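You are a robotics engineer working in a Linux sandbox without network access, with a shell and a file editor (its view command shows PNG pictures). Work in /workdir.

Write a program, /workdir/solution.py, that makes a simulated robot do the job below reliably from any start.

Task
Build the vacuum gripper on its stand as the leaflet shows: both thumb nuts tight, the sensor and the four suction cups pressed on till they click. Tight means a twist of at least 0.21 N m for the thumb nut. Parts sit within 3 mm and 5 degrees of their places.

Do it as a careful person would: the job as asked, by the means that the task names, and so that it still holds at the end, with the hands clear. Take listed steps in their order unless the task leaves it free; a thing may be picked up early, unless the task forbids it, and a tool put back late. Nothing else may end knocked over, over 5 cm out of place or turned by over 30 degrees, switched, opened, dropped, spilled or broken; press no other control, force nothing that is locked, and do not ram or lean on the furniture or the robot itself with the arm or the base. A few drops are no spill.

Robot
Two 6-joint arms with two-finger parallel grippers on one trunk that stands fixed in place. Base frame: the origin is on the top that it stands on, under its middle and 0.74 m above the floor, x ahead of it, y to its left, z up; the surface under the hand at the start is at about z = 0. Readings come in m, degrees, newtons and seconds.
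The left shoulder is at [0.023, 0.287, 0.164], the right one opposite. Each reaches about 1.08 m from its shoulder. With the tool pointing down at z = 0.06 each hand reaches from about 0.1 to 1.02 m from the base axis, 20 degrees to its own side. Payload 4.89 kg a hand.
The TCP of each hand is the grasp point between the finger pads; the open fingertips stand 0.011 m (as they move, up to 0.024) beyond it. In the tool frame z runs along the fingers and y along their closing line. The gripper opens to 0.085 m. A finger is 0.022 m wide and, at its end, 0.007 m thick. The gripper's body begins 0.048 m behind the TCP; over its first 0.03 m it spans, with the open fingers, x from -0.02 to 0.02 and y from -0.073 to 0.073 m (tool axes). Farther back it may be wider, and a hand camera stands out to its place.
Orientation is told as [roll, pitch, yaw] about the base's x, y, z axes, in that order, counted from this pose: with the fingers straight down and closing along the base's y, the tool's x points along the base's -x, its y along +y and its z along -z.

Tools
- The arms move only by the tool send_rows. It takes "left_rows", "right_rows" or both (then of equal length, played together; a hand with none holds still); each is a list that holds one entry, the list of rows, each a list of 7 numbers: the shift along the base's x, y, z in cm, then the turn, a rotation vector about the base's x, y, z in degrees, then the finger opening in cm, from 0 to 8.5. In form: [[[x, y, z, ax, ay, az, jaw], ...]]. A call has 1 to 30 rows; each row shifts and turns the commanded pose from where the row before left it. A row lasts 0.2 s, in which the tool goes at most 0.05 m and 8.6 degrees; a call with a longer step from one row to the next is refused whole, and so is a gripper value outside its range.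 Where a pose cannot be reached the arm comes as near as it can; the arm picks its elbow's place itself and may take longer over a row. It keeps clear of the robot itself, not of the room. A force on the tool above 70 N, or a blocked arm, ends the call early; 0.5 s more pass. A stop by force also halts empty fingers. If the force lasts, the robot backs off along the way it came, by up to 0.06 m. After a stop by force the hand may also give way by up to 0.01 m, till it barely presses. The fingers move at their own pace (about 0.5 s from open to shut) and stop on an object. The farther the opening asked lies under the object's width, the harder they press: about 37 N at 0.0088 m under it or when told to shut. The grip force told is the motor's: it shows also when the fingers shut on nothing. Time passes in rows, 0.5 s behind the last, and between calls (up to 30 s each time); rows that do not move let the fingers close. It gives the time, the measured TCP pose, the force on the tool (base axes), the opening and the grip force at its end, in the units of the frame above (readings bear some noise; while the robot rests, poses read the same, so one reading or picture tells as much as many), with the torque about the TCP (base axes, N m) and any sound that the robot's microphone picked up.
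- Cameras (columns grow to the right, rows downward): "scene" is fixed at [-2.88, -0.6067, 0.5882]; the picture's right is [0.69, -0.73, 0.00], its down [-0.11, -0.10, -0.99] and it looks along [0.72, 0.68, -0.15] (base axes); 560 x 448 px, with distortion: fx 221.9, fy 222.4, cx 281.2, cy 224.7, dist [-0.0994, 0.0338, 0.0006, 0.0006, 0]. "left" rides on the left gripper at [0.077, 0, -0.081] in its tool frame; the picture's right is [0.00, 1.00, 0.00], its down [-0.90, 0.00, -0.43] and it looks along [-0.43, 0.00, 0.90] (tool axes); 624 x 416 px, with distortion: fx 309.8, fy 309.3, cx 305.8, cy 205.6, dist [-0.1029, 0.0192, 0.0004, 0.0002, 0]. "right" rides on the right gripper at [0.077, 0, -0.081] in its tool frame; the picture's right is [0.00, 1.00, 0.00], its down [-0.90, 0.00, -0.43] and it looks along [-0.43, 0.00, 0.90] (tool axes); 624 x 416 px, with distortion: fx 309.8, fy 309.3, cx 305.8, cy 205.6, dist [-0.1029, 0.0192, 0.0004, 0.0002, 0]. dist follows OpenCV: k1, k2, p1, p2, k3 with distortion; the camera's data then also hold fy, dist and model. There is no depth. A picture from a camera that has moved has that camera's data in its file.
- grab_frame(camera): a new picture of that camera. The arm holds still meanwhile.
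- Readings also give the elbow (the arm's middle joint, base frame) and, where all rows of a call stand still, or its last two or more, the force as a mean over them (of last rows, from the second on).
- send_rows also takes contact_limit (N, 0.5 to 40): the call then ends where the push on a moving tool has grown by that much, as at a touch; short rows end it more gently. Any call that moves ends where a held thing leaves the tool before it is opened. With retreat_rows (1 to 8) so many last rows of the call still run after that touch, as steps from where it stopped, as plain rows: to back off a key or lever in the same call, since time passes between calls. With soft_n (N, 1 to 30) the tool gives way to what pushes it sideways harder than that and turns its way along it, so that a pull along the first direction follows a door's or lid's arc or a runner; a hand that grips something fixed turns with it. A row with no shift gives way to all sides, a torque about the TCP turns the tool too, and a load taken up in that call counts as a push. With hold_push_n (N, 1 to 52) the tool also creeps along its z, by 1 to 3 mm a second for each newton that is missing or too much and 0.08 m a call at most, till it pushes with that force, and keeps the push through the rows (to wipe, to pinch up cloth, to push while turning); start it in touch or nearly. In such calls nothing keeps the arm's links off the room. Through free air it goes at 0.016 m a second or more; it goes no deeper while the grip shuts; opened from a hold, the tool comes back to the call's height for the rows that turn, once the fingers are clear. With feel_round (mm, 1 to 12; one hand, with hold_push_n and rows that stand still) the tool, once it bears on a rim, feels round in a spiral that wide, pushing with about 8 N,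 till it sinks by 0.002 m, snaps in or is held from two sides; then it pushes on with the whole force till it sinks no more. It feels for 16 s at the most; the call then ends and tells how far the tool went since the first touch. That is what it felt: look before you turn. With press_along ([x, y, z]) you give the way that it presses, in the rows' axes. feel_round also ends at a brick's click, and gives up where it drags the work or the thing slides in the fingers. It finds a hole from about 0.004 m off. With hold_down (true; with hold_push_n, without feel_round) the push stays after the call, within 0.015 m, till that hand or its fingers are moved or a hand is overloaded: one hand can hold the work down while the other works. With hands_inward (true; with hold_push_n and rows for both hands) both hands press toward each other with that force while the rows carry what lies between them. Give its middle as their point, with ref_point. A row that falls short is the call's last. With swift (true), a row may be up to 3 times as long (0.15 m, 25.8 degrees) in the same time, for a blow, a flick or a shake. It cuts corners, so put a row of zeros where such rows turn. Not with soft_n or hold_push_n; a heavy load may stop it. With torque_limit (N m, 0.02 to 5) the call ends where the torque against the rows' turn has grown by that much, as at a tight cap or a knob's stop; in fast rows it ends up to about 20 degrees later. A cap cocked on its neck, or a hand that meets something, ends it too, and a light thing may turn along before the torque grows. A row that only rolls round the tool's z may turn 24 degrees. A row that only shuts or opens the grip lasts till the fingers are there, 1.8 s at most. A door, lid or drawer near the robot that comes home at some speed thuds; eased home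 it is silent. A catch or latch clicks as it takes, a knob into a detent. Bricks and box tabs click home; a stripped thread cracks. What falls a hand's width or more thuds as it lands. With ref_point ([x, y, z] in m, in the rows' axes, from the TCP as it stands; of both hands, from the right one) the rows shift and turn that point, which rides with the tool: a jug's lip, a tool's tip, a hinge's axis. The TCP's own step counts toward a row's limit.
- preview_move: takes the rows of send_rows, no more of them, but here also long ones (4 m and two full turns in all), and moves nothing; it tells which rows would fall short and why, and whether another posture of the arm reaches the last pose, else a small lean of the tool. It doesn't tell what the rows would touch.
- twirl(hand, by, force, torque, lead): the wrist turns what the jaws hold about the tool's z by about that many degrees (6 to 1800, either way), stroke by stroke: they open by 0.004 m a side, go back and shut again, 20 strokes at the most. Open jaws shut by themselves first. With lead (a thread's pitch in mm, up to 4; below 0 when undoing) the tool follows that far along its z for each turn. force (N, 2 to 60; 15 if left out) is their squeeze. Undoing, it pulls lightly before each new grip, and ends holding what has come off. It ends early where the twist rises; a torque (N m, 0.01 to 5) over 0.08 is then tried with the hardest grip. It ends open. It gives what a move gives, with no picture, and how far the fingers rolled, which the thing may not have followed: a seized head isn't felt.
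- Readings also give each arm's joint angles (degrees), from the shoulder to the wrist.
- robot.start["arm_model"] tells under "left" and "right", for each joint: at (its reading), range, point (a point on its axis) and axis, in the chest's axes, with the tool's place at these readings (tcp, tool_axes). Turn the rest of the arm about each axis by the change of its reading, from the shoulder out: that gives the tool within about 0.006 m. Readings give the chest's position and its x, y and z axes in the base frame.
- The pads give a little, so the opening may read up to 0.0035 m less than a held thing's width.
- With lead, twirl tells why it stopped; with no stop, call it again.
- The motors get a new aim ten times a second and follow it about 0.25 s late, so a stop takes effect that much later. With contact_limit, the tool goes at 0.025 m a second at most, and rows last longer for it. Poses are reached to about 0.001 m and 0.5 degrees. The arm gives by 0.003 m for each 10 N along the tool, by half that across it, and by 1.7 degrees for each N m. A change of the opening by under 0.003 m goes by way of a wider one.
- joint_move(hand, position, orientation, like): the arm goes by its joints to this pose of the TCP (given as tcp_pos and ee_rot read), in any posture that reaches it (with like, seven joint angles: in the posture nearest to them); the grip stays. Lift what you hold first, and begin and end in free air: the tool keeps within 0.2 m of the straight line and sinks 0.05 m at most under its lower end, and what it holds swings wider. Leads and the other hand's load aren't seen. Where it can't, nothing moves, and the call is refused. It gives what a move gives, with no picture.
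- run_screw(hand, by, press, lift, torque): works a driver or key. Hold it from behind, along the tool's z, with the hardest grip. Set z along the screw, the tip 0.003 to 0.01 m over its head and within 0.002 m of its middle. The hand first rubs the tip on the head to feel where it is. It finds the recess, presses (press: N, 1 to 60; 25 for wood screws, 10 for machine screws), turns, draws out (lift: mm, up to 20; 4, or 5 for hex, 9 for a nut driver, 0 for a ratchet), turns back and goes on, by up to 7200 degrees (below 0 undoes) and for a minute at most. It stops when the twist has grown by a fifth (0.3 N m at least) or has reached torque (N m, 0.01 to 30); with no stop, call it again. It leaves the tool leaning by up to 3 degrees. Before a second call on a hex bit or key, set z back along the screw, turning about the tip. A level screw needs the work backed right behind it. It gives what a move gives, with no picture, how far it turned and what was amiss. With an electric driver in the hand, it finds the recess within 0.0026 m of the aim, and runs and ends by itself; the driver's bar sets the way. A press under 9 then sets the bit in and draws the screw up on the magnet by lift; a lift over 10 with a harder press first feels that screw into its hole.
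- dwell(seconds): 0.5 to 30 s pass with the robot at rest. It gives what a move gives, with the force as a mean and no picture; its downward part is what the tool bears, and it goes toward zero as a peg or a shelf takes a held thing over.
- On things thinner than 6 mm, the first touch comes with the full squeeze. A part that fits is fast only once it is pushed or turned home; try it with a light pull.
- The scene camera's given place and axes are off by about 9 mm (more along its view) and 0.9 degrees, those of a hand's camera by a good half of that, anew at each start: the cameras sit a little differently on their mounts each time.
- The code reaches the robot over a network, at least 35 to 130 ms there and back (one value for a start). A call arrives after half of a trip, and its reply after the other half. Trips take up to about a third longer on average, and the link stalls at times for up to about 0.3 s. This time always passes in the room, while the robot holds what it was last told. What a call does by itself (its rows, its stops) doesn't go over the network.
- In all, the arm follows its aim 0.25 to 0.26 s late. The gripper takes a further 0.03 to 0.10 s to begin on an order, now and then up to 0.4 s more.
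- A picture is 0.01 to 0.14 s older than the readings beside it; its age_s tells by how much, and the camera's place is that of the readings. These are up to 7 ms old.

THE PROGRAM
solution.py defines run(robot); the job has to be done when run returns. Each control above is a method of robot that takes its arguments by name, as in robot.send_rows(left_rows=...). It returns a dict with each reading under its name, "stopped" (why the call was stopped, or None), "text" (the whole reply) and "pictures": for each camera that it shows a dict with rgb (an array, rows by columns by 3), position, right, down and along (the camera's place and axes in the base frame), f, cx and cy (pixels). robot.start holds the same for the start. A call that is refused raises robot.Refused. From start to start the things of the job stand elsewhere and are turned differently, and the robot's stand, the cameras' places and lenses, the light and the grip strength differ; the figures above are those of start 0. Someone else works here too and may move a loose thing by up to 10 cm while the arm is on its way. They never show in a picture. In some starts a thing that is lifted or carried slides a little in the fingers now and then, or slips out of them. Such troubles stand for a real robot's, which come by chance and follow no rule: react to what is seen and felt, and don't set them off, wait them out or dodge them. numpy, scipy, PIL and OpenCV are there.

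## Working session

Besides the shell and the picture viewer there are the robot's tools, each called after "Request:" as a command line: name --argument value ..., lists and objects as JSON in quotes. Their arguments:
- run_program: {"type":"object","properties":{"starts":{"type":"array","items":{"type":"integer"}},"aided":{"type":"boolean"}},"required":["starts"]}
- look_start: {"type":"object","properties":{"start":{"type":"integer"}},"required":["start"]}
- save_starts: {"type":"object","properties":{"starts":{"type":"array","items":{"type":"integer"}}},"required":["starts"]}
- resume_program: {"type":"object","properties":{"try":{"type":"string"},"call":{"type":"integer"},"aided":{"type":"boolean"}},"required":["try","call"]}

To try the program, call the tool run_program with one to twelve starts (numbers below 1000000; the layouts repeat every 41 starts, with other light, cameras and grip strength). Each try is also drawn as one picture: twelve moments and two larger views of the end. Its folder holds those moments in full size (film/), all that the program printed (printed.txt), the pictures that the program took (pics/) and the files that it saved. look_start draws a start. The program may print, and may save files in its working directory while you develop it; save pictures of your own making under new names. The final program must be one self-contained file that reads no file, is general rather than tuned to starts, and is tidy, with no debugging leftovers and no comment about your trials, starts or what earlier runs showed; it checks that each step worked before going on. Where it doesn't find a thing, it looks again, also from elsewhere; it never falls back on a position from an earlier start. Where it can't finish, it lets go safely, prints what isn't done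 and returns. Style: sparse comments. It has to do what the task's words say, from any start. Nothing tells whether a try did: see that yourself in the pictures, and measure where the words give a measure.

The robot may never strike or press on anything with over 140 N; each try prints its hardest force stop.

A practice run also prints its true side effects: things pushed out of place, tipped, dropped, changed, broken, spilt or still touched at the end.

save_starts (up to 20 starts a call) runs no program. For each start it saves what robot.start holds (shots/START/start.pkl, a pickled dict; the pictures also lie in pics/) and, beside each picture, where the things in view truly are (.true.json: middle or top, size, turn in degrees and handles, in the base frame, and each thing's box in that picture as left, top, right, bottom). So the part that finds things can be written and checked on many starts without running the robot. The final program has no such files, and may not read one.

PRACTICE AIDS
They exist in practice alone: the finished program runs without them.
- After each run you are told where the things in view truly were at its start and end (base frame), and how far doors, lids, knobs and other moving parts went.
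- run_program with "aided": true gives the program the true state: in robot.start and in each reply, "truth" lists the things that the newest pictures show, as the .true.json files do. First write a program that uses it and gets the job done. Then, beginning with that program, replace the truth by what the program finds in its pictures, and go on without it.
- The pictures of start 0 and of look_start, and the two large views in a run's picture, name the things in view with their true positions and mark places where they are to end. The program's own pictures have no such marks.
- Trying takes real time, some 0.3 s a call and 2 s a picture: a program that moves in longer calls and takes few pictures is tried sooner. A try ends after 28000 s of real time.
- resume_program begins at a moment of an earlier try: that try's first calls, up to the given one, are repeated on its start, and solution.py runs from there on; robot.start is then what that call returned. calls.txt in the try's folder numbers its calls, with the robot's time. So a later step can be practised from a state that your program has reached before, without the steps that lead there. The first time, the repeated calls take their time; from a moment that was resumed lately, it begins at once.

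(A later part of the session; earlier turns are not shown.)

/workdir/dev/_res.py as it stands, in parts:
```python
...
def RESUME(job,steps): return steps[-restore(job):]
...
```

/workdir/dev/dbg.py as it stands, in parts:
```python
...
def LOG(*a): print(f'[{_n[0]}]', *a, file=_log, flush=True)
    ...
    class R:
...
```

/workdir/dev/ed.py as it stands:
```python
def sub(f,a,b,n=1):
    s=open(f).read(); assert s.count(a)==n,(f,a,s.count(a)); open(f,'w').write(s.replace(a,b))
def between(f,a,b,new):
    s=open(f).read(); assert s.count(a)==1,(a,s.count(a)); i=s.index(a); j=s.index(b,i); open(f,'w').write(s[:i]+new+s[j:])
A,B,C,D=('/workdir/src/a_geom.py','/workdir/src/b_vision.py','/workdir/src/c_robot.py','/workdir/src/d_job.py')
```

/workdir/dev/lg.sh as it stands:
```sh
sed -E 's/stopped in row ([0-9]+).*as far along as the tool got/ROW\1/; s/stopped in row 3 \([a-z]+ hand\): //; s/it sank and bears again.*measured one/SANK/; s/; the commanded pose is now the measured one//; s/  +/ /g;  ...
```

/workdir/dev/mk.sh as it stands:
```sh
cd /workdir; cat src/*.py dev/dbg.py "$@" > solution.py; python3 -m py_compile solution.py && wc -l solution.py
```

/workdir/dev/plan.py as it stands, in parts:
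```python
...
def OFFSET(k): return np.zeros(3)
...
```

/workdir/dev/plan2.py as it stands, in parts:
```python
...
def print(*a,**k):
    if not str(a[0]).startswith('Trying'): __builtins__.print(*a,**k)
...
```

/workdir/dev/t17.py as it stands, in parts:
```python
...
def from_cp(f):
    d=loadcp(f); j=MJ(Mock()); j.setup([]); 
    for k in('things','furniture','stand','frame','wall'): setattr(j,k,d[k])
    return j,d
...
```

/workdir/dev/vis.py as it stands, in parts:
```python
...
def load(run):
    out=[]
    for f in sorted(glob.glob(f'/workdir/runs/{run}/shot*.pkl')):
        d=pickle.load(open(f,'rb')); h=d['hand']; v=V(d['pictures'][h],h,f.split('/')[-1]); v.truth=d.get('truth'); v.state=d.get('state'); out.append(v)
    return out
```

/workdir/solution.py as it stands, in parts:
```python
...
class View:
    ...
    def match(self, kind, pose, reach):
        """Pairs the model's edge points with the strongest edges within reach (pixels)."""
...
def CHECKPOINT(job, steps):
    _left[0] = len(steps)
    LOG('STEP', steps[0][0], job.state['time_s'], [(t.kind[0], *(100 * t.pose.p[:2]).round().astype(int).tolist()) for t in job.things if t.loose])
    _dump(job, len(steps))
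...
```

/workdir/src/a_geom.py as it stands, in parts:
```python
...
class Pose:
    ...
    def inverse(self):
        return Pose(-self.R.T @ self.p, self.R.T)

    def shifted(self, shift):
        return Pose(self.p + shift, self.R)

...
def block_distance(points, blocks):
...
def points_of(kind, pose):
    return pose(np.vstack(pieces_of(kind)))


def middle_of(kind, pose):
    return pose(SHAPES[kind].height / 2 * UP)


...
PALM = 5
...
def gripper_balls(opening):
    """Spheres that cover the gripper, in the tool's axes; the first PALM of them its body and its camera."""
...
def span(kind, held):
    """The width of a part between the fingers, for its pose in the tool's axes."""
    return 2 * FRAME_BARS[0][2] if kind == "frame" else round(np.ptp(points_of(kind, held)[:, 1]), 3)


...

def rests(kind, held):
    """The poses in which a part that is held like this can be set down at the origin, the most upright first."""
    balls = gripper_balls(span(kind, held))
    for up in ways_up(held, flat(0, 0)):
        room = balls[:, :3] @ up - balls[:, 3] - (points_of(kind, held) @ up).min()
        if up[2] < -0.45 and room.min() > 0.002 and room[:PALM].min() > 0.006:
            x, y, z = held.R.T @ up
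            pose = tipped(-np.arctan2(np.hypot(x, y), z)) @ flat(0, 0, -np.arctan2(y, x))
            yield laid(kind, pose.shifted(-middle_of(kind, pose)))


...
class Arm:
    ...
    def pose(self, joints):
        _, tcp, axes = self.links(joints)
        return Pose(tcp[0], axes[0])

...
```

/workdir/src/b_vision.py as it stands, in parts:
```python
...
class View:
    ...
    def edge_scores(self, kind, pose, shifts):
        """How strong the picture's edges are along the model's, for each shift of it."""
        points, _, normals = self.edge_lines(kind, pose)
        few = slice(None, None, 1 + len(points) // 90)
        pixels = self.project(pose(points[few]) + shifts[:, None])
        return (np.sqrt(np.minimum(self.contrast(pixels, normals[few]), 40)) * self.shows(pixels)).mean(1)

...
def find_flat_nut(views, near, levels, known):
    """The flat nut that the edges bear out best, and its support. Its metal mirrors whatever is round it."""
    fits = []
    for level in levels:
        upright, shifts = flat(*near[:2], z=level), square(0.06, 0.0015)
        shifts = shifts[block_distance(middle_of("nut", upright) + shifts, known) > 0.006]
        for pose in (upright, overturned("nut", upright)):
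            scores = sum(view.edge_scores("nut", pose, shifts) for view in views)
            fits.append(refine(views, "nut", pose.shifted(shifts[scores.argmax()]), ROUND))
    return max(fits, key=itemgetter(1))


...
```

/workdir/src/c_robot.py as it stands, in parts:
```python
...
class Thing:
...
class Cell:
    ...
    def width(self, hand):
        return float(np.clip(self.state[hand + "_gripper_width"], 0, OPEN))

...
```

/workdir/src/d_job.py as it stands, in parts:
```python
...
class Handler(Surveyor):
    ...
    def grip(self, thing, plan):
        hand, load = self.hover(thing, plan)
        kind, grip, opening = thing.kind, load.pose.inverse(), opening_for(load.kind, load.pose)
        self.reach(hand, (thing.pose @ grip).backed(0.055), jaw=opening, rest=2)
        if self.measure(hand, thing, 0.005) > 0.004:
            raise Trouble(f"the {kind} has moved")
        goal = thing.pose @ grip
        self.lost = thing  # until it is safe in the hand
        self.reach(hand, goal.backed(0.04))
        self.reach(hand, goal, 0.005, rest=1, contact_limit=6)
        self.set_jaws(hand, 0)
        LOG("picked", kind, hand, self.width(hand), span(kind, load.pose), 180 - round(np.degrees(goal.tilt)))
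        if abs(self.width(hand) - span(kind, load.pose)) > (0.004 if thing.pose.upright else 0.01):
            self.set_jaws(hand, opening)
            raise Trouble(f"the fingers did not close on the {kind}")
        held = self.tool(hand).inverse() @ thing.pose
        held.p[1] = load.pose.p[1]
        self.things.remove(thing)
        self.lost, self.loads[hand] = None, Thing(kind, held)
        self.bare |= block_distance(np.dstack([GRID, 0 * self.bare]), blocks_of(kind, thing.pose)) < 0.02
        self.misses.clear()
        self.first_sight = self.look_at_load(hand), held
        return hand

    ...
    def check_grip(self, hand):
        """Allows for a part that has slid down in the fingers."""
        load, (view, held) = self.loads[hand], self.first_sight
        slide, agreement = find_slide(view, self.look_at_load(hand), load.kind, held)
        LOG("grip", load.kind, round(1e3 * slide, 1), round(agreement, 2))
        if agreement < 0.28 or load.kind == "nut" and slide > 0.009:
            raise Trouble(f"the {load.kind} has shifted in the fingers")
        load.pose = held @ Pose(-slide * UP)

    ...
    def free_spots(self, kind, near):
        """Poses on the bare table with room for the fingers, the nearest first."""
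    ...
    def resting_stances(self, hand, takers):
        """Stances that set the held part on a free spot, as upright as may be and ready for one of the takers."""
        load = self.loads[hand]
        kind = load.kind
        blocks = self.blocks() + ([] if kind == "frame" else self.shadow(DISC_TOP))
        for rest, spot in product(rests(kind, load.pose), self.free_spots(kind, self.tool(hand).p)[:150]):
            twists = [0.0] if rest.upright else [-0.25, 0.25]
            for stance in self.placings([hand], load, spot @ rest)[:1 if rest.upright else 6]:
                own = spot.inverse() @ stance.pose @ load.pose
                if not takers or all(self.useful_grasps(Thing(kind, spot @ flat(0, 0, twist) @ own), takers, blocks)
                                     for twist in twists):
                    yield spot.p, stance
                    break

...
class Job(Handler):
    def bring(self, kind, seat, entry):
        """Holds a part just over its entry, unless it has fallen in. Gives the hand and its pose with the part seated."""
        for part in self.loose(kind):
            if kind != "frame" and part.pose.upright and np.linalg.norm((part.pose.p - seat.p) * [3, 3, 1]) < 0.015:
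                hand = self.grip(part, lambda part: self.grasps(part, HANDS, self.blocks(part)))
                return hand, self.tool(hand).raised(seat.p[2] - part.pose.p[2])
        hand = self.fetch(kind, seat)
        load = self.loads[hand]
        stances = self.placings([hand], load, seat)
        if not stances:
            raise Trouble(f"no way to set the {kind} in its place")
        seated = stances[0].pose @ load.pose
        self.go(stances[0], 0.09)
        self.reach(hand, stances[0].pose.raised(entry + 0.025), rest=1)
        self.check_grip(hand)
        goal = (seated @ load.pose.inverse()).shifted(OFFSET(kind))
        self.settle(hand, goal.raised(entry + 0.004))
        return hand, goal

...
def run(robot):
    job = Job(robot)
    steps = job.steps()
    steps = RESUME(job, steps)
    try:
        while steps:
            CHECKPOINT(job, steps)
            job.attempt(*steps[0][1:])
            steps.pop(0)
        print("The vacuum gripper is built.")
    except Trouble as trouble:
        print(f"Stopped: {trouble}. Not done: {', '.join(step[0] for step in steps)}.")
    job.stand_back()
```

```bash
cd /workdir; for s in 9; do echo == $s; W=150 sh dev/lg.sh runs/032_start$s/log.txt | grep -v "  over\|grip \|! " | head -70; done
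```

```text
== 9
[0] CASE B
[0] STEP finding the stand and the parts 0.0 []
[62] STEP rough 110.0 [('f', 39, 41), ('c', 34, -2), ('c', 48, 10), ('s', 46, -5), ('c', 20, -16), ('c', 46, 20), ('n', 21, -30), ('n', 34, -26)]
[69] picked frame left 0.0339 0.034 0
[75] put frame 0 1 [0.456 0.394 0. ] 1.2 ROW22
[85] picked nut right 0.0295 0.03 0
[91] put nut 0 0 [0.36 -0.246 0. ] 0.1 ROW23
[100] picked nut right 0.0295 0.03 45
[102] TROUBLE no free spot for the nut
[111] put nut 0 45 [0.456 -0.246 0. ] -0.0 ROW23
[121] picked frame left 0.0338 0.034 0
[127] put frame 0 0 [0.488 0.458 0. ] 1.0 ROW22
[137] picked nut right 0.0294 0.029 20
[143] put nut 0 20 [0.296 -0.246 0. ] 0.1 ROW23
[152] picked nut right 0.03 0.029 45
[154] TROUBLE no free spot for the nut
[163] put nut 0 45 [0.328 -0.182 0. ] -0.3 ROW23
[173] picked frame left 0.0339 0.034 0
[179] put frame 0 0 [0.552 0.458 0. ] 0.5 ROW24
[189] picked nut right 0.0293 0.029 0
[195] put nut 0 0 [0.296 -0.118 0. ] 0.1 ROW23
[204] picked nut right 0.0297 0.029 45
[206] TROUBLE no free spot for the nut
[215] put nut 0 45 [0.264 -0.054 0. ] 0.3 ROW23
[225] picked frame left 0.0341 0.034 0
[231] put frame 0 0 [0.424 0.458 0. ] 24.5 ROW11
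[241] picked nut right 0.0303 0.029 0
[247] put nut 0 0 [0.2 -0.054 0. ] -0.2 ROW23
[260] picked nut left 0.029 0.03 45
[266] put nut 90 45 [0.264 -0.054 0. ] 0.4 ROW24
[280] examine nut [0.264 -0.054 0.0148] 4 [0.2667 -0.0547 0.0148] 90 131 131 0.71 True
[280] flat [0.2634 -0.0545 0.0095] 180 0.42
[280] truth [([0.265, -0.055, 0.015], 90, -136.0)]
[288] picked nut right 0.0193 0.03 0
[289] TROUBLE the fingers did not close on the nut
[307] examine nut [0.2667 -0.0547 0.0148] 4 [0.2617 -0.0607 0.0148] 90 170 170 0.66 True
[307] flat [0.2614 -0.0596 0.0095] 0 0.41
[307] truth [([0.262, -0.062, 0.015], 90, -98.0)]
[314] picked sensor right 0.025 0.025 0
[320] put sensor 0 0 [0.456 -0.022 0. ] -0.2 ROW23
[331] picked sensor left 0.0249 0.025 45
[333] TROUBLE no free spot for the sensor
[342] put sensor 0 45 [0.488 -0.15 0. ] 0.2 ROW23
[352] picked frame left 0.0338 0.034 0
[354] TROUBLE no free spot for the frame
[359] TROUBLE no free spot for the frame
[364] TROUBLE no free spot for the frame
[369] TROUBLE no free spot for the frame
[374] TROUBLE no free spot for the frame
[379] TROUBLE no free spot for the frame
```

```bash
cd /workdir; for s in 11 14 16; do echo == $s; W=140 sh dev/lg.sh runs/032_start$s/log.txt | grep -v "  over\|grip \|! \|STEP\|twirl" | cut -c1-140| head -75; done
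```

```text
== 11
[0] CASE A
[69] picked nut left 0.029 0.029 0
[72] TROUBLE the nut slipped out of the fingers
[91] examine nut [0.2035 -0.0829 0.0095] 4 [0.2062 -0.0866 0.0148] 90 8 8 0.83 True
[91] flat [0.2078 -0.0862 0.0095] 0 0.78
[91] truth [([0.208, -0.087, 0.01], 0, -165.0), ([0.294, -0.195, 0.01], 0, -85.0)]
[98] picked frame left 0.0339 0.034 0
[100] DROP frame [0.3694 0.337 0.1098]
[101] TROUBLE the frame slipped out of the fingers
[119] examine frame [0.3694 0.337 0.017 ] 4 [0.3694 0.3383 0.017 ] 0 0 50 0.86 True
[119] truth [([0.369, 0.338, 0.017], 0, -130.0)]
[126] picked frame left 0.034 0.034 0
[129] DROP frame [0.3638 0.2437 0.1564]
[130] TROUBLE the frame slipped out of the fingers
[148] examine frame [0.3638 0.2436 0.017 ] 4 [0.3696 0.2937 0.017 ] 0 0 22 0.84 True
[148] truth [([0.37, 0.293, 0.017], 0, -158.0)]
[155] picked frame left 0.0341 0.034 0
[158] DROP frame [0.3119 0.1247 0.1623]
[159] TROUBLE the frame slipped out of the fingers
[177] examine frame [0.3119 0.1247 0.052 ] 4 [0.3811 0.1533 0.0425] 13 90 91 0.88 True
[177] truth [([0.381, 0.153, 0.043], 13, 91.0)]
[184] picked frame left 0.0341 0.034 42
[197] over [-0.8 -0.3 -0.1 -0.1 -0. 0.1] [1.9, -0.7, -4.0] ROW2 ['']
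[206] picked nut left 0.0284 0.029 0
[214] over [0.1 -0.2 7.6 0. 0.2 -0.2] [-0.1, 0.8, 0.4] ROW5 ['']
[215] over [-0. -0.5 7.5 0.8 -0. 0.4] [-0.5, 0.1, -0.3] SANK ['']
== 14
[0] CASE C
[69] picked frame left 0.034 0.034 0
[80] over [0.7 1. 0.4 0. -0. -0. ] [-0.3, -1.4, -5.9] ROW3 ['']
[90] picked nut right 0.0296 0.029 0
[100] over [-0. 0.3 7.5 -0.3 -0.1 0.1] [-0.7, -0.1, 0.0] ROW7 ['']
[101] over [0.2 0.8 5.7 -0.8 0.1 -2.7] [0.1, -0.8, 0.1] SANK ['']
[114] picked nut left 0.0295 0.03 0
[122] over [0.1 -0.7 7.4 -0.1 -0.1 0.3] [0.7, -0.6, -0.1] ROW7 ['']
[123] over [0.1 -0.9 5.5 -1.1 -0.3 -1.1] [-1.3, -0.2, 0.0] SANK ['']
[132] frame [0.001 0.0007 0. 0. 0. 0.0003] 0.84375
[140] picked sensor right 0.0248 0.025 0
[152] over [0.1 -0.7 9.7 0.1 0. 0.1] [-0.5, 1.1, 1.0] ROW11 ['']
[153] over [0.2 -1.4 0.6 0.1 0. 0.1] [0.0, 0.1, 1.3] SANK ['snap']
[162] picked cup right 0.0446 0.045 0
[170] over [-1.3 -0.6 0.1 -0. 0.1 0.1] [-0.2, 0.7, -0.1] ROW18 ['snap']
[179] picked cup right 0.0453 0.045 0
[185] DROP cup [0.2447 -0.055 0.1416]
[186] TROUBLE the cup slipped out of the fingers
[204] examine cup [0.2447 -0.055 0.086 ] 4 [0.243 -0.054 0.09 ] 0 0 29 0.97 True
[204] truth [([0.347, -0.055, 0.089], 0, 126.0), ([0.243, -0.054, 0.09], 0, 66.0)]
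[211] picked cup right 0.0447 0.046 0
[213] over [-0.2 0.1 -0.2 0. 0. 0. ] [0.1, -0.5, 1.0] ROW5 ['snap']
== 16
[0] CASE C
[71] picked frame right 0.0341 0.034 0
[83] over [-0.6 -0.8 -0.2 -0. -0. -0.1] [-0.6, 0.3, -3.4] ROW30 ['']
[92] picked nut right 0.0298 0.029 0
[104] over [-0.2 0.2 7.5 0.1 -0.2 -0.3] [2.4, 3.8, -1.7] ROW6 ['']
[105] over [-0. 0.3 7.1 -0.4 0.3 -0.8] [-1.8, 0.1, 0.8] SANK ['']
[118] picked nut left 0.0299 0.029 0
[130] over [-0.3 -0. 7.8 0.1 -0.4 -0.2] [1.9, -1.0, -0.7] ROW6 ['']
[131] over [-0.1 -0.7 7.7 0.8 -0.3 -0.8] [0.9, -0.3, 1.2] SANK ['']
[140] frame [-0.0004 -0.0007 0. 0. 0. 0.0014] 0.88671875
[150] picked sensor right 0.0247 0.025 0
[153] DROP sensor [0.3683 -0.1467 0.1865]
[154] TROUBLE the sensor slipped out of the fingers
[172] examine sensor [0.3683 -0.1467 0.019 ] 4 [0.3793 -0.108 0.019 ] 180 34 34 0.47 True
[172] truth [([0.379, -0.108, 0.019], 180, -109.0)]
[179] picked sensor right 0.0247 0.025 20
[182] TROUBLE the sensor slipped out of the fingers
[200] examine sensor [0.3821 -0.086 0.019 ] 4 [0.3934 -0.029 0.0125] 90 -71 -71 0.78 True
[200] truth [([0.394, -0.029, 0.013], 90, 21.0)]
[207] picked sensor right 0.0248 0.025 29
[213] put sensor 0 61 [0.424 -0.246 0. ] -0.2 ROW23
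[222] picked sensor right 0.0244 0.025 0
[228] DROP sensor [0.2922 -0.1051 0.1385]
[229] TROUBLE the sensor slipped out of the fingers
[247] examine sensor [0.2922 -0.1051 0.079 ] 4 [0.2582 -0.0614 0.019 ] 180 19 19 -0.21 False
[247] truth [([0.419, -0.002, 0.019], 180, -147.0)]
[259] examine sensor [0.4117 -0.0027 0.018 ] 4 [0.4184 -0.0017 0.019 ] 180 -23 -23 0.55 True
[259] truth [([0.419, -0.002, 0.019], 180, -147.0)]
[267] picked sensor left 0.0243 0.025 29
[270] TROUBLE the sensor slipped out of the fingers
[285] examine sensor [0.4477 0.1208 0.019 ] 3 [0.4597 0.1248 0.019 ] 180 17 17 -1.0 False
[285] truth [([0.306, 0.056, 0.013], 90, -71.0)]
[297] examine sensor [0.2998 0.0571 0.018 ] 4 [0.3058 0.0554 0.0125] 90 -162 -162 0.77 True
[297] truth [([0.306, 0.056, 0.013], 90, -71.0)]
[304] picked sensor left 0.0375 0.038 20
[310] put sensor 90 0 [0.296 0.106 0. ] 0.0 ROW23
[324] examine sensor [0.296 0.106 0.0125] 4 [0.2953 0.105 0.0125] 90 -151 -151 0.75 True
[324] truth [([0.295, 0.106, 0.013], 90, -59.0)]
[332] picked sensor right 0.0253 0.025 29
[338] put sensor 0 61 [0.232 0.106 0. ] 0.8 ROW23
[349] picked sensor left 0.0242 0.025 0
[351] TROUBLE the sensor slipped out of the fingers
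[370] examine sensor [0.231 0.1079 0.019 ] 4 [0.232 0.1059 0.019 ] 0 0 30 0.72 True
[370] truth [([0.232, 0.106, 0.019], 0, -63.0)]
[377] picked sensor left 0.0247 0.025 0
[389] over [-0.3 1.3 0.3 -0. 0.2 0. ] [0.0, -1.0, 0.1] ROW20 ['snap']
[400] picked cup right 0.0453 0.045 0
[403] DROP cup [0.4357 -0.3616 0.1759]
[404] TROUBLE the cup slipped out of the fingers
[422] examine cup [0.4354 -0.362 0.021 ] 4 [0.4021 -0.362 0.0205] 180 46 46 -0.23 False
[422] truth [([0.295, -0.343, 0.021], 63, 96.0)]
[434] examine cup [0.2935 -0.3472 0.018 ] 4 [0.2942 -0.3436 0.02 ] 64 -49 -49 0.99 True
[434] truth [([0.267, -0.468, 0.021], 0, 14.0), ([0.295, -0.343, 0.021], 63, 96.0)]
[441] picked cup right 0.045 0.045 0
[447] DROP cup [0.3434 0.0032 0.1393]
[448] TROUBLE the cup slipped out of the fingers
[466] examine cup [0.3434 0.0032 0.086 ] 4 [0.3814 -0.1018 0.0267] 84 -7 -7 0.89 True
[466] truth [([0.382, -0.103, 0.022], 86, -93.0)]
[473] picked cup right 0.0443 0.046 20
[479] put cup 0 44 [0.36 -0.47 0. ] 0.1 ROW24
[488] picked cup right 0.0448 0.046 0
[492] DROP cup [0.3466 0.0001 0.192 ]
[493] TROUBLE the cup slipped out of the fingers
[511] examine cup [0.3466 0.0001 0.086 ] 4 [0.3706 -0.0466 0.0265] 180 9 9 0.95 True
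[511] truth [([0.382, -0.103, 0.022], 86, -93.0), ([0.371, -0.046, 0.021], 180, 87.0)]
[518] picked cup right 0.0442 0.046 20
[521] TROUBLE the cup slipped out of the fingers
[539] examine cup [0.308 -0.6378 0.021 ] 4 [0.2803 -0.7025 0.0207] 84 -26 -26 0.97 True
[539] truth [([0.267, -0.468, 0.021], 0, 14.0), ([0.281, -0.702, 0.022], 86, 64.0)]
[546] picked cup right 0.0452 0.046 33
[552] put cup 0 51 [0.36 -0.598 0. ] 0.7 ROW22
[561] picked cup right 0.0455 0.045 0
[570] over [-0.7 0.3 0.3 -0.1 -0.2 -0.2] [-0.1, 0.4, 0.0] ROW20 ['snap']
[579] picked cup right 0.044 0.046 20
[585] put cup 0 20 [0.328 -0.534 0. ] 0.1 ROW22
```

```bash
cd /workdir; cat > /tmp/t.py <<'EOF'
exec(open("/workdir/dev/t17.py").read().rsplit("if __name__",1)[0])
j,d=from_cp('/workdir/runs/032_start9/cp354.pkl'); load=d['loads']['left']; j.loads['left']=Thing(load.kind,load.pose); j.bare=np.unpackbits(d['bare'])[:j.bare.size].reshape(j.bare.shape)>0
print(load.pose.inverse().p, np.degrees(load.pose.tilt), len(list(rests('frame',load.pose))), len(j.free_spots('frame',[0.42,0.45])))
balls=gripper_balls(0.034); up=load.pose.R[:,2]; print((balls[:, :3] @ up - balls[:, 3] - (points_of('frame', load.pose) @ up).min()).min())
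EOF
python3 /tmp/t.py; grep -n "^\[22[0-9]\]\|^\[23[0-3]\]\|^\[34[3-9]\]\|^\[35[0-4]\]" runs/032_start9/log.txt | cut -c1-200; grep -n "^ *\(22[4-9]\|23[0-3]\|35[0-4]\)\b" runs/032_start9/calls.txt | cut -c1-260
```

```text
[-0.056 -0.001  0.025] 179.71715757463224 0 388
0.0013787426864613345
45:[220] measure frame [0.552 0.458 0.   ] [0.5533 0.4571 0.    ] 0.78 True
46:[222] measure frame [0.5533 0.4571 0.    ] [0.5534 0.457  0.    ] 0.71 True
47:[225] picked frame left 0.0341 0.034 0
48:[231] put frame 0 0 [0.424 0.458 0.   ] 24.5 stopped in row 11 (left hand): the force on the tool changed by as much as was asked; the commanded pose now lies on the row's line, as far along as the
77:[347] measure frame [0.424 0.458 0.   ] [0.4225 0.4582 0.    ] 0.81 True
78:[349] measure frame [0.4225 0.4582 0.    ] [0.4217 0.458  0.    ] 0.55 True
79:[352] picked frame left 0.0338 0.034 0
80:[354] TROUBLE no free spot for the frame
224:224 404.2 s send_rows
225:225 405.7 s send_rows
226:226 406.0 s grab_frame
227:227 408.0 s send_rows
228:228 409.9 s send_rows
229:229 410.0 s grab_frame
230:230 411.7 s send_rows
231:231 414.5 s send_rows
232:232 415.5 s send_rows
233:233 417.7 s send_rows
350:350 651.1 s send_rows
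351:351 653.7 s send_rows
352:352 654.8 s send_rows
353:353 655.1 s grab_frame
354:354 657.0 s send_rows
```

```bash
cd /workdir; cat > /tmp/e.py <<'EOF'
exec(open('/workdir/dev/ed.py').read())
sub(A,'def rests(kind, held):','def rests(kind, held, spare=0.002):')
sub(A,'room.min() > 0.002 and room[:PALM].min() > 0.006','room.min() > spare and room[:PALM].min() > spare + 0.004')
sub(D,'product(rests(kind, load.pose), self','product(rests(kind, load.pose, -0.002), self')
sub(D,'''        if abs(self.width(hand) - span(kind, load.pose)) > (0.004 if thing.pose.upright else 0.01):
''','''        least, most = (-0.004, 0.004) if thing.pose.upright else (-0.013, 0.01)
        if not least < self.width(hand) - span(kind, load.pose) < most:
''')
sub(D,'if agreement < 0.28 or','if not agreement > 0.28 or')
sub(B,'''        shifts = shifts[block_distance(middle_of("nut", upright) + shifts, known) > 0.006]
''','''        free = block_distance(middle_of("nut", upright) + shifts, known) > 0.006
''')
sub(B,'scores = sum(view.edge_scores("nut", pose, shifts) for view in views)','scores = free * sum(view.edge_scores("nut", pose, shifts) for view in views)')
sub(D,'goal = (seated @ load.pose.inverse()).shifted(OFFSET(kind))','goal = seated @ load.pose.inverse()')
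sub(D,'    steps = RESUME(job, steps)\n','')
EOF
python3 /tmp/e.py; cat > dev/x_undo.py <<'EOF'

_tw, _init = Job.twirl, Job.__init__
UNDO = []
def init(self, robot):
    _init(self, robot)
    if abs(robot.start['left_tcp_pos'][0] - 0.58) < 0.008 and abs(robot.start['left_tcp_pos'][1] - 0.24) < 0.008: UNDO.append(1); LOG('UNDO TEST')
def twirl(self, hand, goal, sign):
    r = _tw(self, hand, goal, sign)
    if sign > 0 and UNDO: UNDO.pop(); return False
    return r
Job.twirl, Job.__init__ = twirl, init
EOF
sh dev/mk.sh dev/x_undo.py
```

```text
1815 solution.py
```

Request:
run_program --starts '[14,15,18,19]' --aided true

```text
start 14: the program ran to its end; ended at 758 s after 253 calls; force stops 0; side effects: none; picture: runs/033_start14/film.png
truly, at the start (base frame, m): gripper frame middle [0.36, 0.205, 0.017], turned -22.0 degrees; thumb nut middle [0.421, 0.006, 0.01], turned -23.0 degrees; carton sensor middle [0.333, -0.163, 0.019], turned -142.0 degrees; suction cup middle [0.312, -0.41, 0.021], turned 162.0 degrees; suction cup middle [0.459, -0.093, 0.021], turned 142.0 degrees; leaflet middle [0.642, 0.099, 0.133], turned -98.0 degrees; parts bin middle [0.675, -0.41, 0.038], turned -92.0 degrees; parts bin middle [0.675, -0.55, 0.038], turned -87.0 degrees; sensor rest middle [0.4, -0.21, 0.007], turned -90.0 degrees
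truly, at the end (base frame, m): gripper frame middle [0.295, 0.05, 0.063], turned -90.0 degrees; thumb nut middle [0.295, 0.0, 0.071], turned 17.0 degrees; thumb nut middle [0.295, 0.1, 0.071], turned 178.0 degrees; carton sensor middle [0.295, 0.05, 0.081], turned -97.0 degrees; suction cup middle [0.347, 0.155, 0.089], turned -122.0 degrees; suction cup middle [0.243, 0.155, 0.089], turned -143.0 degrees; suction cup middle [0.347, -0.055, 0.089], turned 126.0 degrees; suction cup middle [0.243, -0.055, 0.089], turned 68.0 degrees; sensor rest middle [0.4, -0.21, 0.007], turned -90.0 degrees; leaflet middle [0.642, 0.099, 0.133], turned -98.0 degrees
The vacuum gripper is built.

start 15: the program ran to its end; ended at 1205 s after 313 calls; force stops 0; side effects: none; picture: runs/033_start15/film.png
truly, at the start (base frame, m): gripper frame middle [0.332, 0.356, 0.017], turned -139.0 degrees; thumb nut middle [0.322, -0.067, 0.01], turned -91.0 degrees; thumb nut middle [0.292, -0.213, 0.01], turned -157.0 degrees; carton sensor middle [0.393, 0.085, 0.019], turned -92.0 degrees; suction cup middle [0.224, -0.322, 0.021], turned 50.0 degrees; suction cup middle [0.418, -0.295, 0.021], turned -135.0 degrees; suction cup middle [0.399, -0.056, 0.021], turned -87.0 degrees; suction cup middle [0.247, -0.053, 0.021], turned -136.0 degrees; sensor rest middle [0.4, -0.16, 0.007], turned -90.0 degrees; leaflet middle [0.621, 0.044, 0.133], turned -80.0 degrees; parts bin middle [0.675, -0.36, 0.038], turned -92.0 degrees; parts bin middle [0.675, -0.5, 0.038], turned -87.0 degrees
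truly, at the end (base frame, m): gripper frame middle [0.295, 0.1, 0.063], turned 90.0 degrees; thumb nut middle [0.295, 0.15, 0.071], turned -99.0 degrees; thumb nut middle [0.295, 0.05, 0.071], turned -25.0 degrees; carton sensor middle [0.295, 0.1, 0.081], turned -138.0 degrees; suction cup middle [0.244, 0.205, 0.089], turned 140.0 degrees; suction cup middle [0.243, -0.005, 0.089], turned -90.0 degrees; suction cup middle [0.348, 0.205, 0.089], turned -118.0 degrees; suction cup middle [0.347, -0.005, 0.089], turned -122.0 degrees; leaflet middle [0.621, 0.044, 0.133], turned -80.0 degrees; sensor rest middle [0.4, -0.16, 0.007], turned -90.0 degrees
Trying again: the nut did not come tight on the frame.
The vacuum gripper is built.

start 18: the program ran to its end; ended at 805 s after 279 calls; force stops 0; side effects: none; picture: runs/033_start18/film.png
truly, at the start (base frame, m): gripper frame middle [0.403, 0.427, 0.017], turned 163.0 degrees; suction cup middle [0.389, -0.308, 0.021], turned -37.0 degrees; suction cup middle [0.344, -0.046, 0.021], turned 30.0 degrees; leaflet middle [0.558, 0.079, 0.133], turned -87.0 degrees; sensor rest middle [0.4, -0.16, 0.007], turned -90.0 degrees; parts bin middle [0.675, -0.36, 0.038], turned -92.0 degrees
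truly, at the end (base frame, m): gripper frame middle [0.294, 0.1, 0.063], turned 90.0 degrees; thumb nut middle [0.295, 0.05, 0.071], turned -98.0 degrees; thumb nut middle [0.295, 0.15, 0.071], turned -2.0 degrees; carton sensor middle [0.294, 0.1, 0.081], turned -133.0 degrees; suction cup middle [0.242, 0.205, 0.089], turned 0.0 degrees; suction cup middle [0.346, -0.005, 0.089], turned -23.0 degrees; suction cup middle [0.242, -0.005, 0.089], turned 42.0 degrees; suction cup middle [0.346, 0.205, 0.089], turned -139.0 degrees; leaflet middle [0.558, 0.079, 0.133], turned -87.0 degrees; sensor rest middle [0.4, -0.16, 0.007], turned -90.0 degrees
The vacuum gripper is built.

start 19: the program ran to its end; ended at 868 s after 328 calls; force stops 0; side effects: none; picture: runs/033_start19/film.png
truly, at the start (base frame, m): gripper frame middle [0.405, 0.376, 0.017], turned 98.0 degrees; thumb nut middle [0.233, -0.137, 0.01], turned -166.0 degrees; thumb nut middle [0.371, -0.015, 0.01], turned -62.0 degrees; carton sensor middle [0.342, -0.088, 0.019], turned 120.0 degrees; suction cup middle [0.386, -0.183, 0.021], turned 23.0 degrees; suction cup middle [0.215, -0.276, 0.021], turned 159.0 degrees; suction cup middle [0.409, 0.125, 0.021], turned 135.0 degrees; leaflet middle [0.646, 0.213, 0.133], turned -87.0 degrees; sensor rest middle [0.4, -0.11, 0.007], turned -90.0 degrees; parts bin middle [0.675, -0.31, 0.038], turned -92.0 degrees
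truly, at the end (base frame, m): gripper frame middle [0.295, 0.15, 0.063], turned -90.0 degrees; thumb nut middle [0.295, 0.2, 0.071], turned 131.0 degrees; thumb nut middle [0.295, 0.1, 0.071], turned -117.0 degrees; carton sensor middle [0.295, 0.15, 0.081], turned -178.0 degrees; suction cup middle [0.243, 0.045, 0.089], turned 39.0 degrees; suction cup middle [0.243, 0.255, 0.089], turned 164.0 degrees; suction cup middle [0.347, 0.255, 0.089], turned 71.0 degrees; suction cup middle [0.347, 0.045, 0.089], turned 120.0 degrees; sensor rest middle [0.4, -0.11, 0.007], turned -90.0 degrees; leaflet middle [0.646, 0.213, 0.133], turned -87.0 degrees
Trying again: the frame slipped out of the fingers.
Trying again: the nut does not lie as it did.
Trying again: the sensor has shifted in the fingers.
The vacuum gripper is built.
```

```bash
cd /workdir; for s in 14 15; do echo == $s; W=140 sh dev/lg.sh runs/033_start$s/log.txt | sed -n '/thumb nut 1/,/the sensor/p' | grep -v "STEP" | cut -c1-140; done; echo == 19; W=140 sh dev/lg.sh runs/033_start19/log.txt | grep -v "  over\| over \|twirl"
```

```text
== 14
[91] picked nut right 0.0295 0.029 0
[96] grip nut 0.0 0.84
[101] over [0.3 -0.1 7.7 0.1 0. 0. ] [-0.3, -0.4, -0.4] ROW6 ['']
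[102] over [0.2 -0. 6.1 0.5 -0.5 -3.4] [0.4, 0.5, -0.7] SANK ['']
[103] twirl None 1090.0 0.0439
[103] over [0. -1.1 2.8 -1.1 -1.2 168.7] [0.4, 0.2, 0.7] None ['']
[104] twirl None 1080.0 0.0445
[104] over [0. -0.8 -0.7 -0.8 -0.3 168.5] [-0.7, 0.0, -0.8] None ['']
[105] twirl the twist at the wrist rose to the torque asked for 1.0 0.0445
[105] over [0.1 -0.7 -0.8 -0.4 0.5 -24.2] [-0.6, -0.2, -0.4] the twist at the wrist rose to the torque asked for ['']
[117] picked nut left 0.0298 0.03 0
[122] grip nut 0.0 0.88
[126] over [0.3 -0.3 7.9 -0.1 0. 0.1] [-1.6, 0.4, -2.0] ROW6 ['']
[127] over [0.3 -1.6 6.4 0.5 0.3 0.7] [-0.4, -0.3, 0.0] SANK ['']
[128] twirl None 1000.0 0.0443
[128] over [0. 0.6 5. -0.1 0.3 -99.9] [0.0, -1.0, 0.1] None ['']
[129] twirl None 1080.0 0.0443
[129] over [-0.4 0.9 -0.1 -0.7 -0.6 -100.1] [0.2, -0.4, 0.8] None ['']
[130] twirl the twist at the wrist rose to the torque asked for 86.0 0.0443
[130] over [-0.2 0.7 -1.1 -1.4 -0.9 39.7] [-0.4, 0.5, 0.6] the twist at the wrist rose to the torque asked for ['']
== 15
[109] picked nut right 0.0297 0.03 0
[114] grip nut 0.0 0.74
[121] over [-0.1 0.4 7.4 0.1 0.1 -0.2] [-0.1, -0.9, 1.4] ROW6 ['']
[122] over [-0.1 1. 6.4 -0.2 0. -2.8] [0.9, -0.8, -0.2] SANK ['']
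[123] twirl None 1090.0 0.0439
[123] over [0.2 -0.4 2. 1.1 0.2 168.4] [0.9, -0.3, -0.4] None ['']
[124] twirl None 900.0 0.0439
[124] over [0. -0.1 -0.7 0.5 0.4 168.6] [-0.5, -0.2, 0.6] None ['']
[125] twirl the twist at the wrist rose to the torque asked for 183.0 0.0446
[126] twirl None -861.0 0.0446
[126] over [0.3 -0.2 2.1 0.3 1. 109. ] [1.1, -0.6, 0.2] None ['']
[127] twirl None -900.0 0.0446
[127] over [-0.1 -0.4 4.7 -0.3 0.2 109.2] [0.2, -0.1, 0.8] None ['']
[128] twirl it has come off its thread and is still held -720.0 0.029
[129] TROUBLE the nut did not come tight on the frame
[138] put nut 0 0 [0.456 0.042 0. ] -1.6 ROW24
[148] picked nut left 0.0301 0.029 0
[153] grip nut 0.0 0.79
[160] over [-0.1 0.4 7.5 0. 0.3 -0.1] [1.1, 0.0, 0.7] ROW6 ['']
[161] over [-0.1 -0.4 6.3 0.5 -0.1 -0. ] [0.9, -1.4, 1.0] SANK ['']
[162] twirl None 1000.0 0.0443
[162] over [-0.1 0.5 2.2 0.8 0.8 -99.7] [0.6, 0.0, 0.3] None ['']
[163] twirl None 900.0 0.0439
[163] over [0.3 0.7 -0.1 1. 1.1 -99.8] [0.1, -0.5, 0.5] None ['']
[164] twirl the twist at the wrist rose to the torque asked for 285.0 0.0445
[164] over [0. 0.3 -1.2 0. 0. 20.4] [-0.3, 0.5, 0.2] the twist at the wrist rose to the torque asked for ['']
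[174] picked nut right 0.0287 0.03 0
[179] grip nut 0.0 0.77
[181] over [-0.2 0.4 7.7 -0. 0. 0.2] [-0.4, -0.8, 0.3] ROW6 ['']
[182] over [-0.2 -1.4 7. 1.1 -0. -0.2] [0.0, -3.2, 0.8] SANK ['']
[183] twirl None 1090.0 0.0445
[183] over [-0.2 1.4 2.6 -0.4 -2.8 168.7] [0.4, -0.7, -0.1] None ['']
[184] twirl None 1080.0 0.0445
[184] over [-0.3 1.4 -1.4 -1.3 -2.5 168.8] [-0.1, -0.6, -0.4] None ['']
[185] twirl the twist at the wrist rose to the torque asked for 2.0 0.0445
[185] over [-0.1 1.5 -1.5 0. -0.3 -24.2] [0.2, -0.1, -0.4] the twist at the wrist rose to the torque asked for ['']
== 19
[0] STEP finding the stand and the parts 0.0 []
[62] STEP the frame 109.2 [('f', 40, 37), ('c', 41, 12), ('n', 37, -2), ('c', 14, -14), ('c', 21, -28), ('n', 23, -14), ('c', 39, -18), ('s'
[69] picked frame left 0.0339 0.034 0
[71] ! None stopped in row 7 (left hand): the held thing left the tool
[71] TROUBLE the frame slipped out of the fingers
[89] examine frame [0.4038 0.3758 0.017 ] 4 [0.4061 0.3752 0.017 ] 0 0 98 0.86 True
[89] truth [([0.406, 0.375, 0.017], 0, 98.0)]
[96] picked frame left 0.0341 0.034 0
[101] grip frame 3.5 0.67
[109] STEP thumb nut 1 190.4 [('c', 41, 12), ('n', 37, -2), ('c', 14, -14), ('c', 21, -28), ('n', 23, -14), ('c', 39, -18), ('s', 34, -8)]
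[116] picked nut left 0.0297 0.029 0
[121] grip nut 0.0 0.77
[134] STEP thumb nut 2 374.0 [('c', 41, 12), ('c', 14, -14), ('c', 21, -28), ('n', 23, -14), ('c', 39, -18), ('s', 34, -8)]
[139] measure nut [0.233 -0.1358 0. ] [0.228 -0.1401 0. ] 0.0 False
[139] TROUBLE the nut does not lie as it did
[157] examine nut [0.233 -0.1358 0.0095] 4 [0.2383 -0.1328 0.0148] 90 -160 -160 -0.6 False
[157] flat [0.1757 -0.1481 0.0095] 180 0.23
[157] truth [([0.177, -0.171, 0.01], 0, -165.0)]
[167] picked nut left 0.03 0.029 0
[172] grip nut 0.0 0.68
[182] STEP the sensor 613.0 [('c', 41, 12), ('c', 14, -14), ('c', 21, -28), ('c', 39, -18), ('s', 34, -8)]
[188] frame [0. -0.0002 0. 0. 0. 0.0006] 0.7861598320158103
[197] picked sensor right 0.0249 0.025 0
[202] grip sensor -0.5 0.26
[202] TROUBLE the sensor has shifted in the fingers
[211] put sensor 0 0 [0.456 0.202 0. ] -0.1 ROW23
[222] picked sensor left 0.0247 0.025 0
[227] grip sensor 0.0 0.85
[235] ! snap SANK
[237] STEP suction cup 1 708.1 [('c', 41, 12), ('c', 14, -14), ('c', 21, -28), ('c', 39, -18)]
[244] picked cup left 0.0455 0.046 0
[249] grip cup 0.0 0.95
[256] ! snap ROW18
[258] STEP suction cup 2 738.7 [('c', 14, -14), ('c', 21, -28), ('c', 39, -18)]
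[266] picked cup right 0.0449 0.045 0
[271] grip cup 0.0 0.78
[275] ! snap SANK
[277] STEP suction cup 3 774.0 [('c', 14, -14), ('c', 21, -28)]
[284] picked cup right 0.0454 0.045 0
[289] grip cup 0.0 0.83
[294] ! snap ROW19
[296] STEP suction cup 4 803.9 [('c', 22, -28)]
[307] picked cup left 0.0446 0.045 0
[312] grip cup -3.0 0.5
[317] ! snap ROW17
[319] STEP the last look 859.2 []
[322] final [('frame', 0.1, 0.76), ('nut', 0.3, 1.0), ('nut', 0.5, 1.0), ('sensor', 0.1, 0.79), ('cup', 0.5, 0.96), ('cup', 0.6, 0.95), ('cu
```

```bash
cd /workdir; cp -r src bak/src_033; cat > dev/final.py <<'EOF'
import glob,re,ast,collections
parts=[open(f).read().strip('\n') for f in sorted(glob.glob('/workdir/src/*.py'))]
s='\n\n\n'.join(parts)+'\n'
s=''.join(l for l in s.splitlines(True) if not re.match(r'\s*(LOG|CHECKPOINT)\(',l))
open('/workdir/solution.py','w').write(s)
tree=ast.parse(s)
used=collections.Counter([n.id for n in ast.walk(tree) if isinstance(n,ast.Name) and isinstance(n.ctx,ast.Load)]+[n.attr for n in ast.walk(tree) if isinstance(n,ast.Attribute) and isinstance(n.ctx,ast.Load)])
defs=[n.name for n in ast.walk(tree) if isinstance(n,(ast.FunctionDef,ast.ClassDef))]+[(a.asname or a.name) for n in ast.walk(tree) if isinstance(n,(ast.Import,ast.ImportFrom)) for a in n.names]+[n.id for n in ast.walk(tree) if isinstance(n,ast.Name) and isinstance(n.ctx,ast.Store)]+[n.attr for n in ast.walk(tree) if isinstance(n,ast.Attribute) and isinstance(n.ctx,ast.Store)]
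print('unused',sorted({d for d in defs if not used[d] and not d.startswith('_')}))
for f in ast.walk(tree):
    if isinstance(f,ast.FunctionDef):
        ld={n.id for n in ast.walk(f) if isinstance(n,ast.Name) and isinstance(n.ctx,ast.Load)}
        st={n.id for n in ast.walk(f) if isinstance(n,ast.Name) and isinstance(n.ctx,ast.Store)}|{a.arg for a in f.args.args}
        if st-ld-{'_'}: print('local unused',f.name,st-ld-{'_'})
print('long',[(i+1,len(l)) for i,l in enumerate(s.splitlines()) if len(l)>120], 'lines',s.count('\n'))
EOF
python3 dev/final.py; awk 'length>120 {print FILENAME": "FNR": "$0}' src/*.py | grep -v "LOG("
```

```text
unused ['push', 'run']
long [(269, 121), (690, 121), (984, 121), (1156, 124), (1410, 121), (1450, 124), (1534, 122), (1603, 123)] lines 1712
src/a_geom.py: 269:     """The tool's pose on a part. The fingertips clear the ground; without an offset also after its next quarter turn."""
src/b_vision.py: 335:         votes = sum(map_coordinates(image, view.project(points).T[::-1], order=1) for view, image in zip(views, blurred))
src/c_robot.py: 162:             vias += [q + self.random.normal(0, spread, 6) for q in (start, goal) for spread in np.linspace(0.1, 0.5, 50)]
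src/d_job.py: 81:             turns = [tool_rotation(easy + np.radians(yaw) + extra, np.radians(lean)) for extra in (0, 0.4, -0.4, 0.8, -0.8)]
src/d_job.py: 341:                       key=lambda spot: apart(spot.p, near) + 0.1 * sum(apart(spot.p, p) < 0.05 for p in self.used_spots))
src/d_job.py: 382:         for way in sorted(ways, key=lambda way: self.random.normal(0, 0.01) - block_distance(middle + way[-1], blocks[1:])):
src/d_job.py: 467:         """Holds a part just over its entry, unless it has fallen in. Gives the hand and its pose with the part seated."""
src/d_job.py: 538:             views = views or self.views_of(hand, self.frame.pose.p + BAR_TOP * UP, [(-50, 15, 0.26, 0), (50, 15, 0.26, 0)])
```

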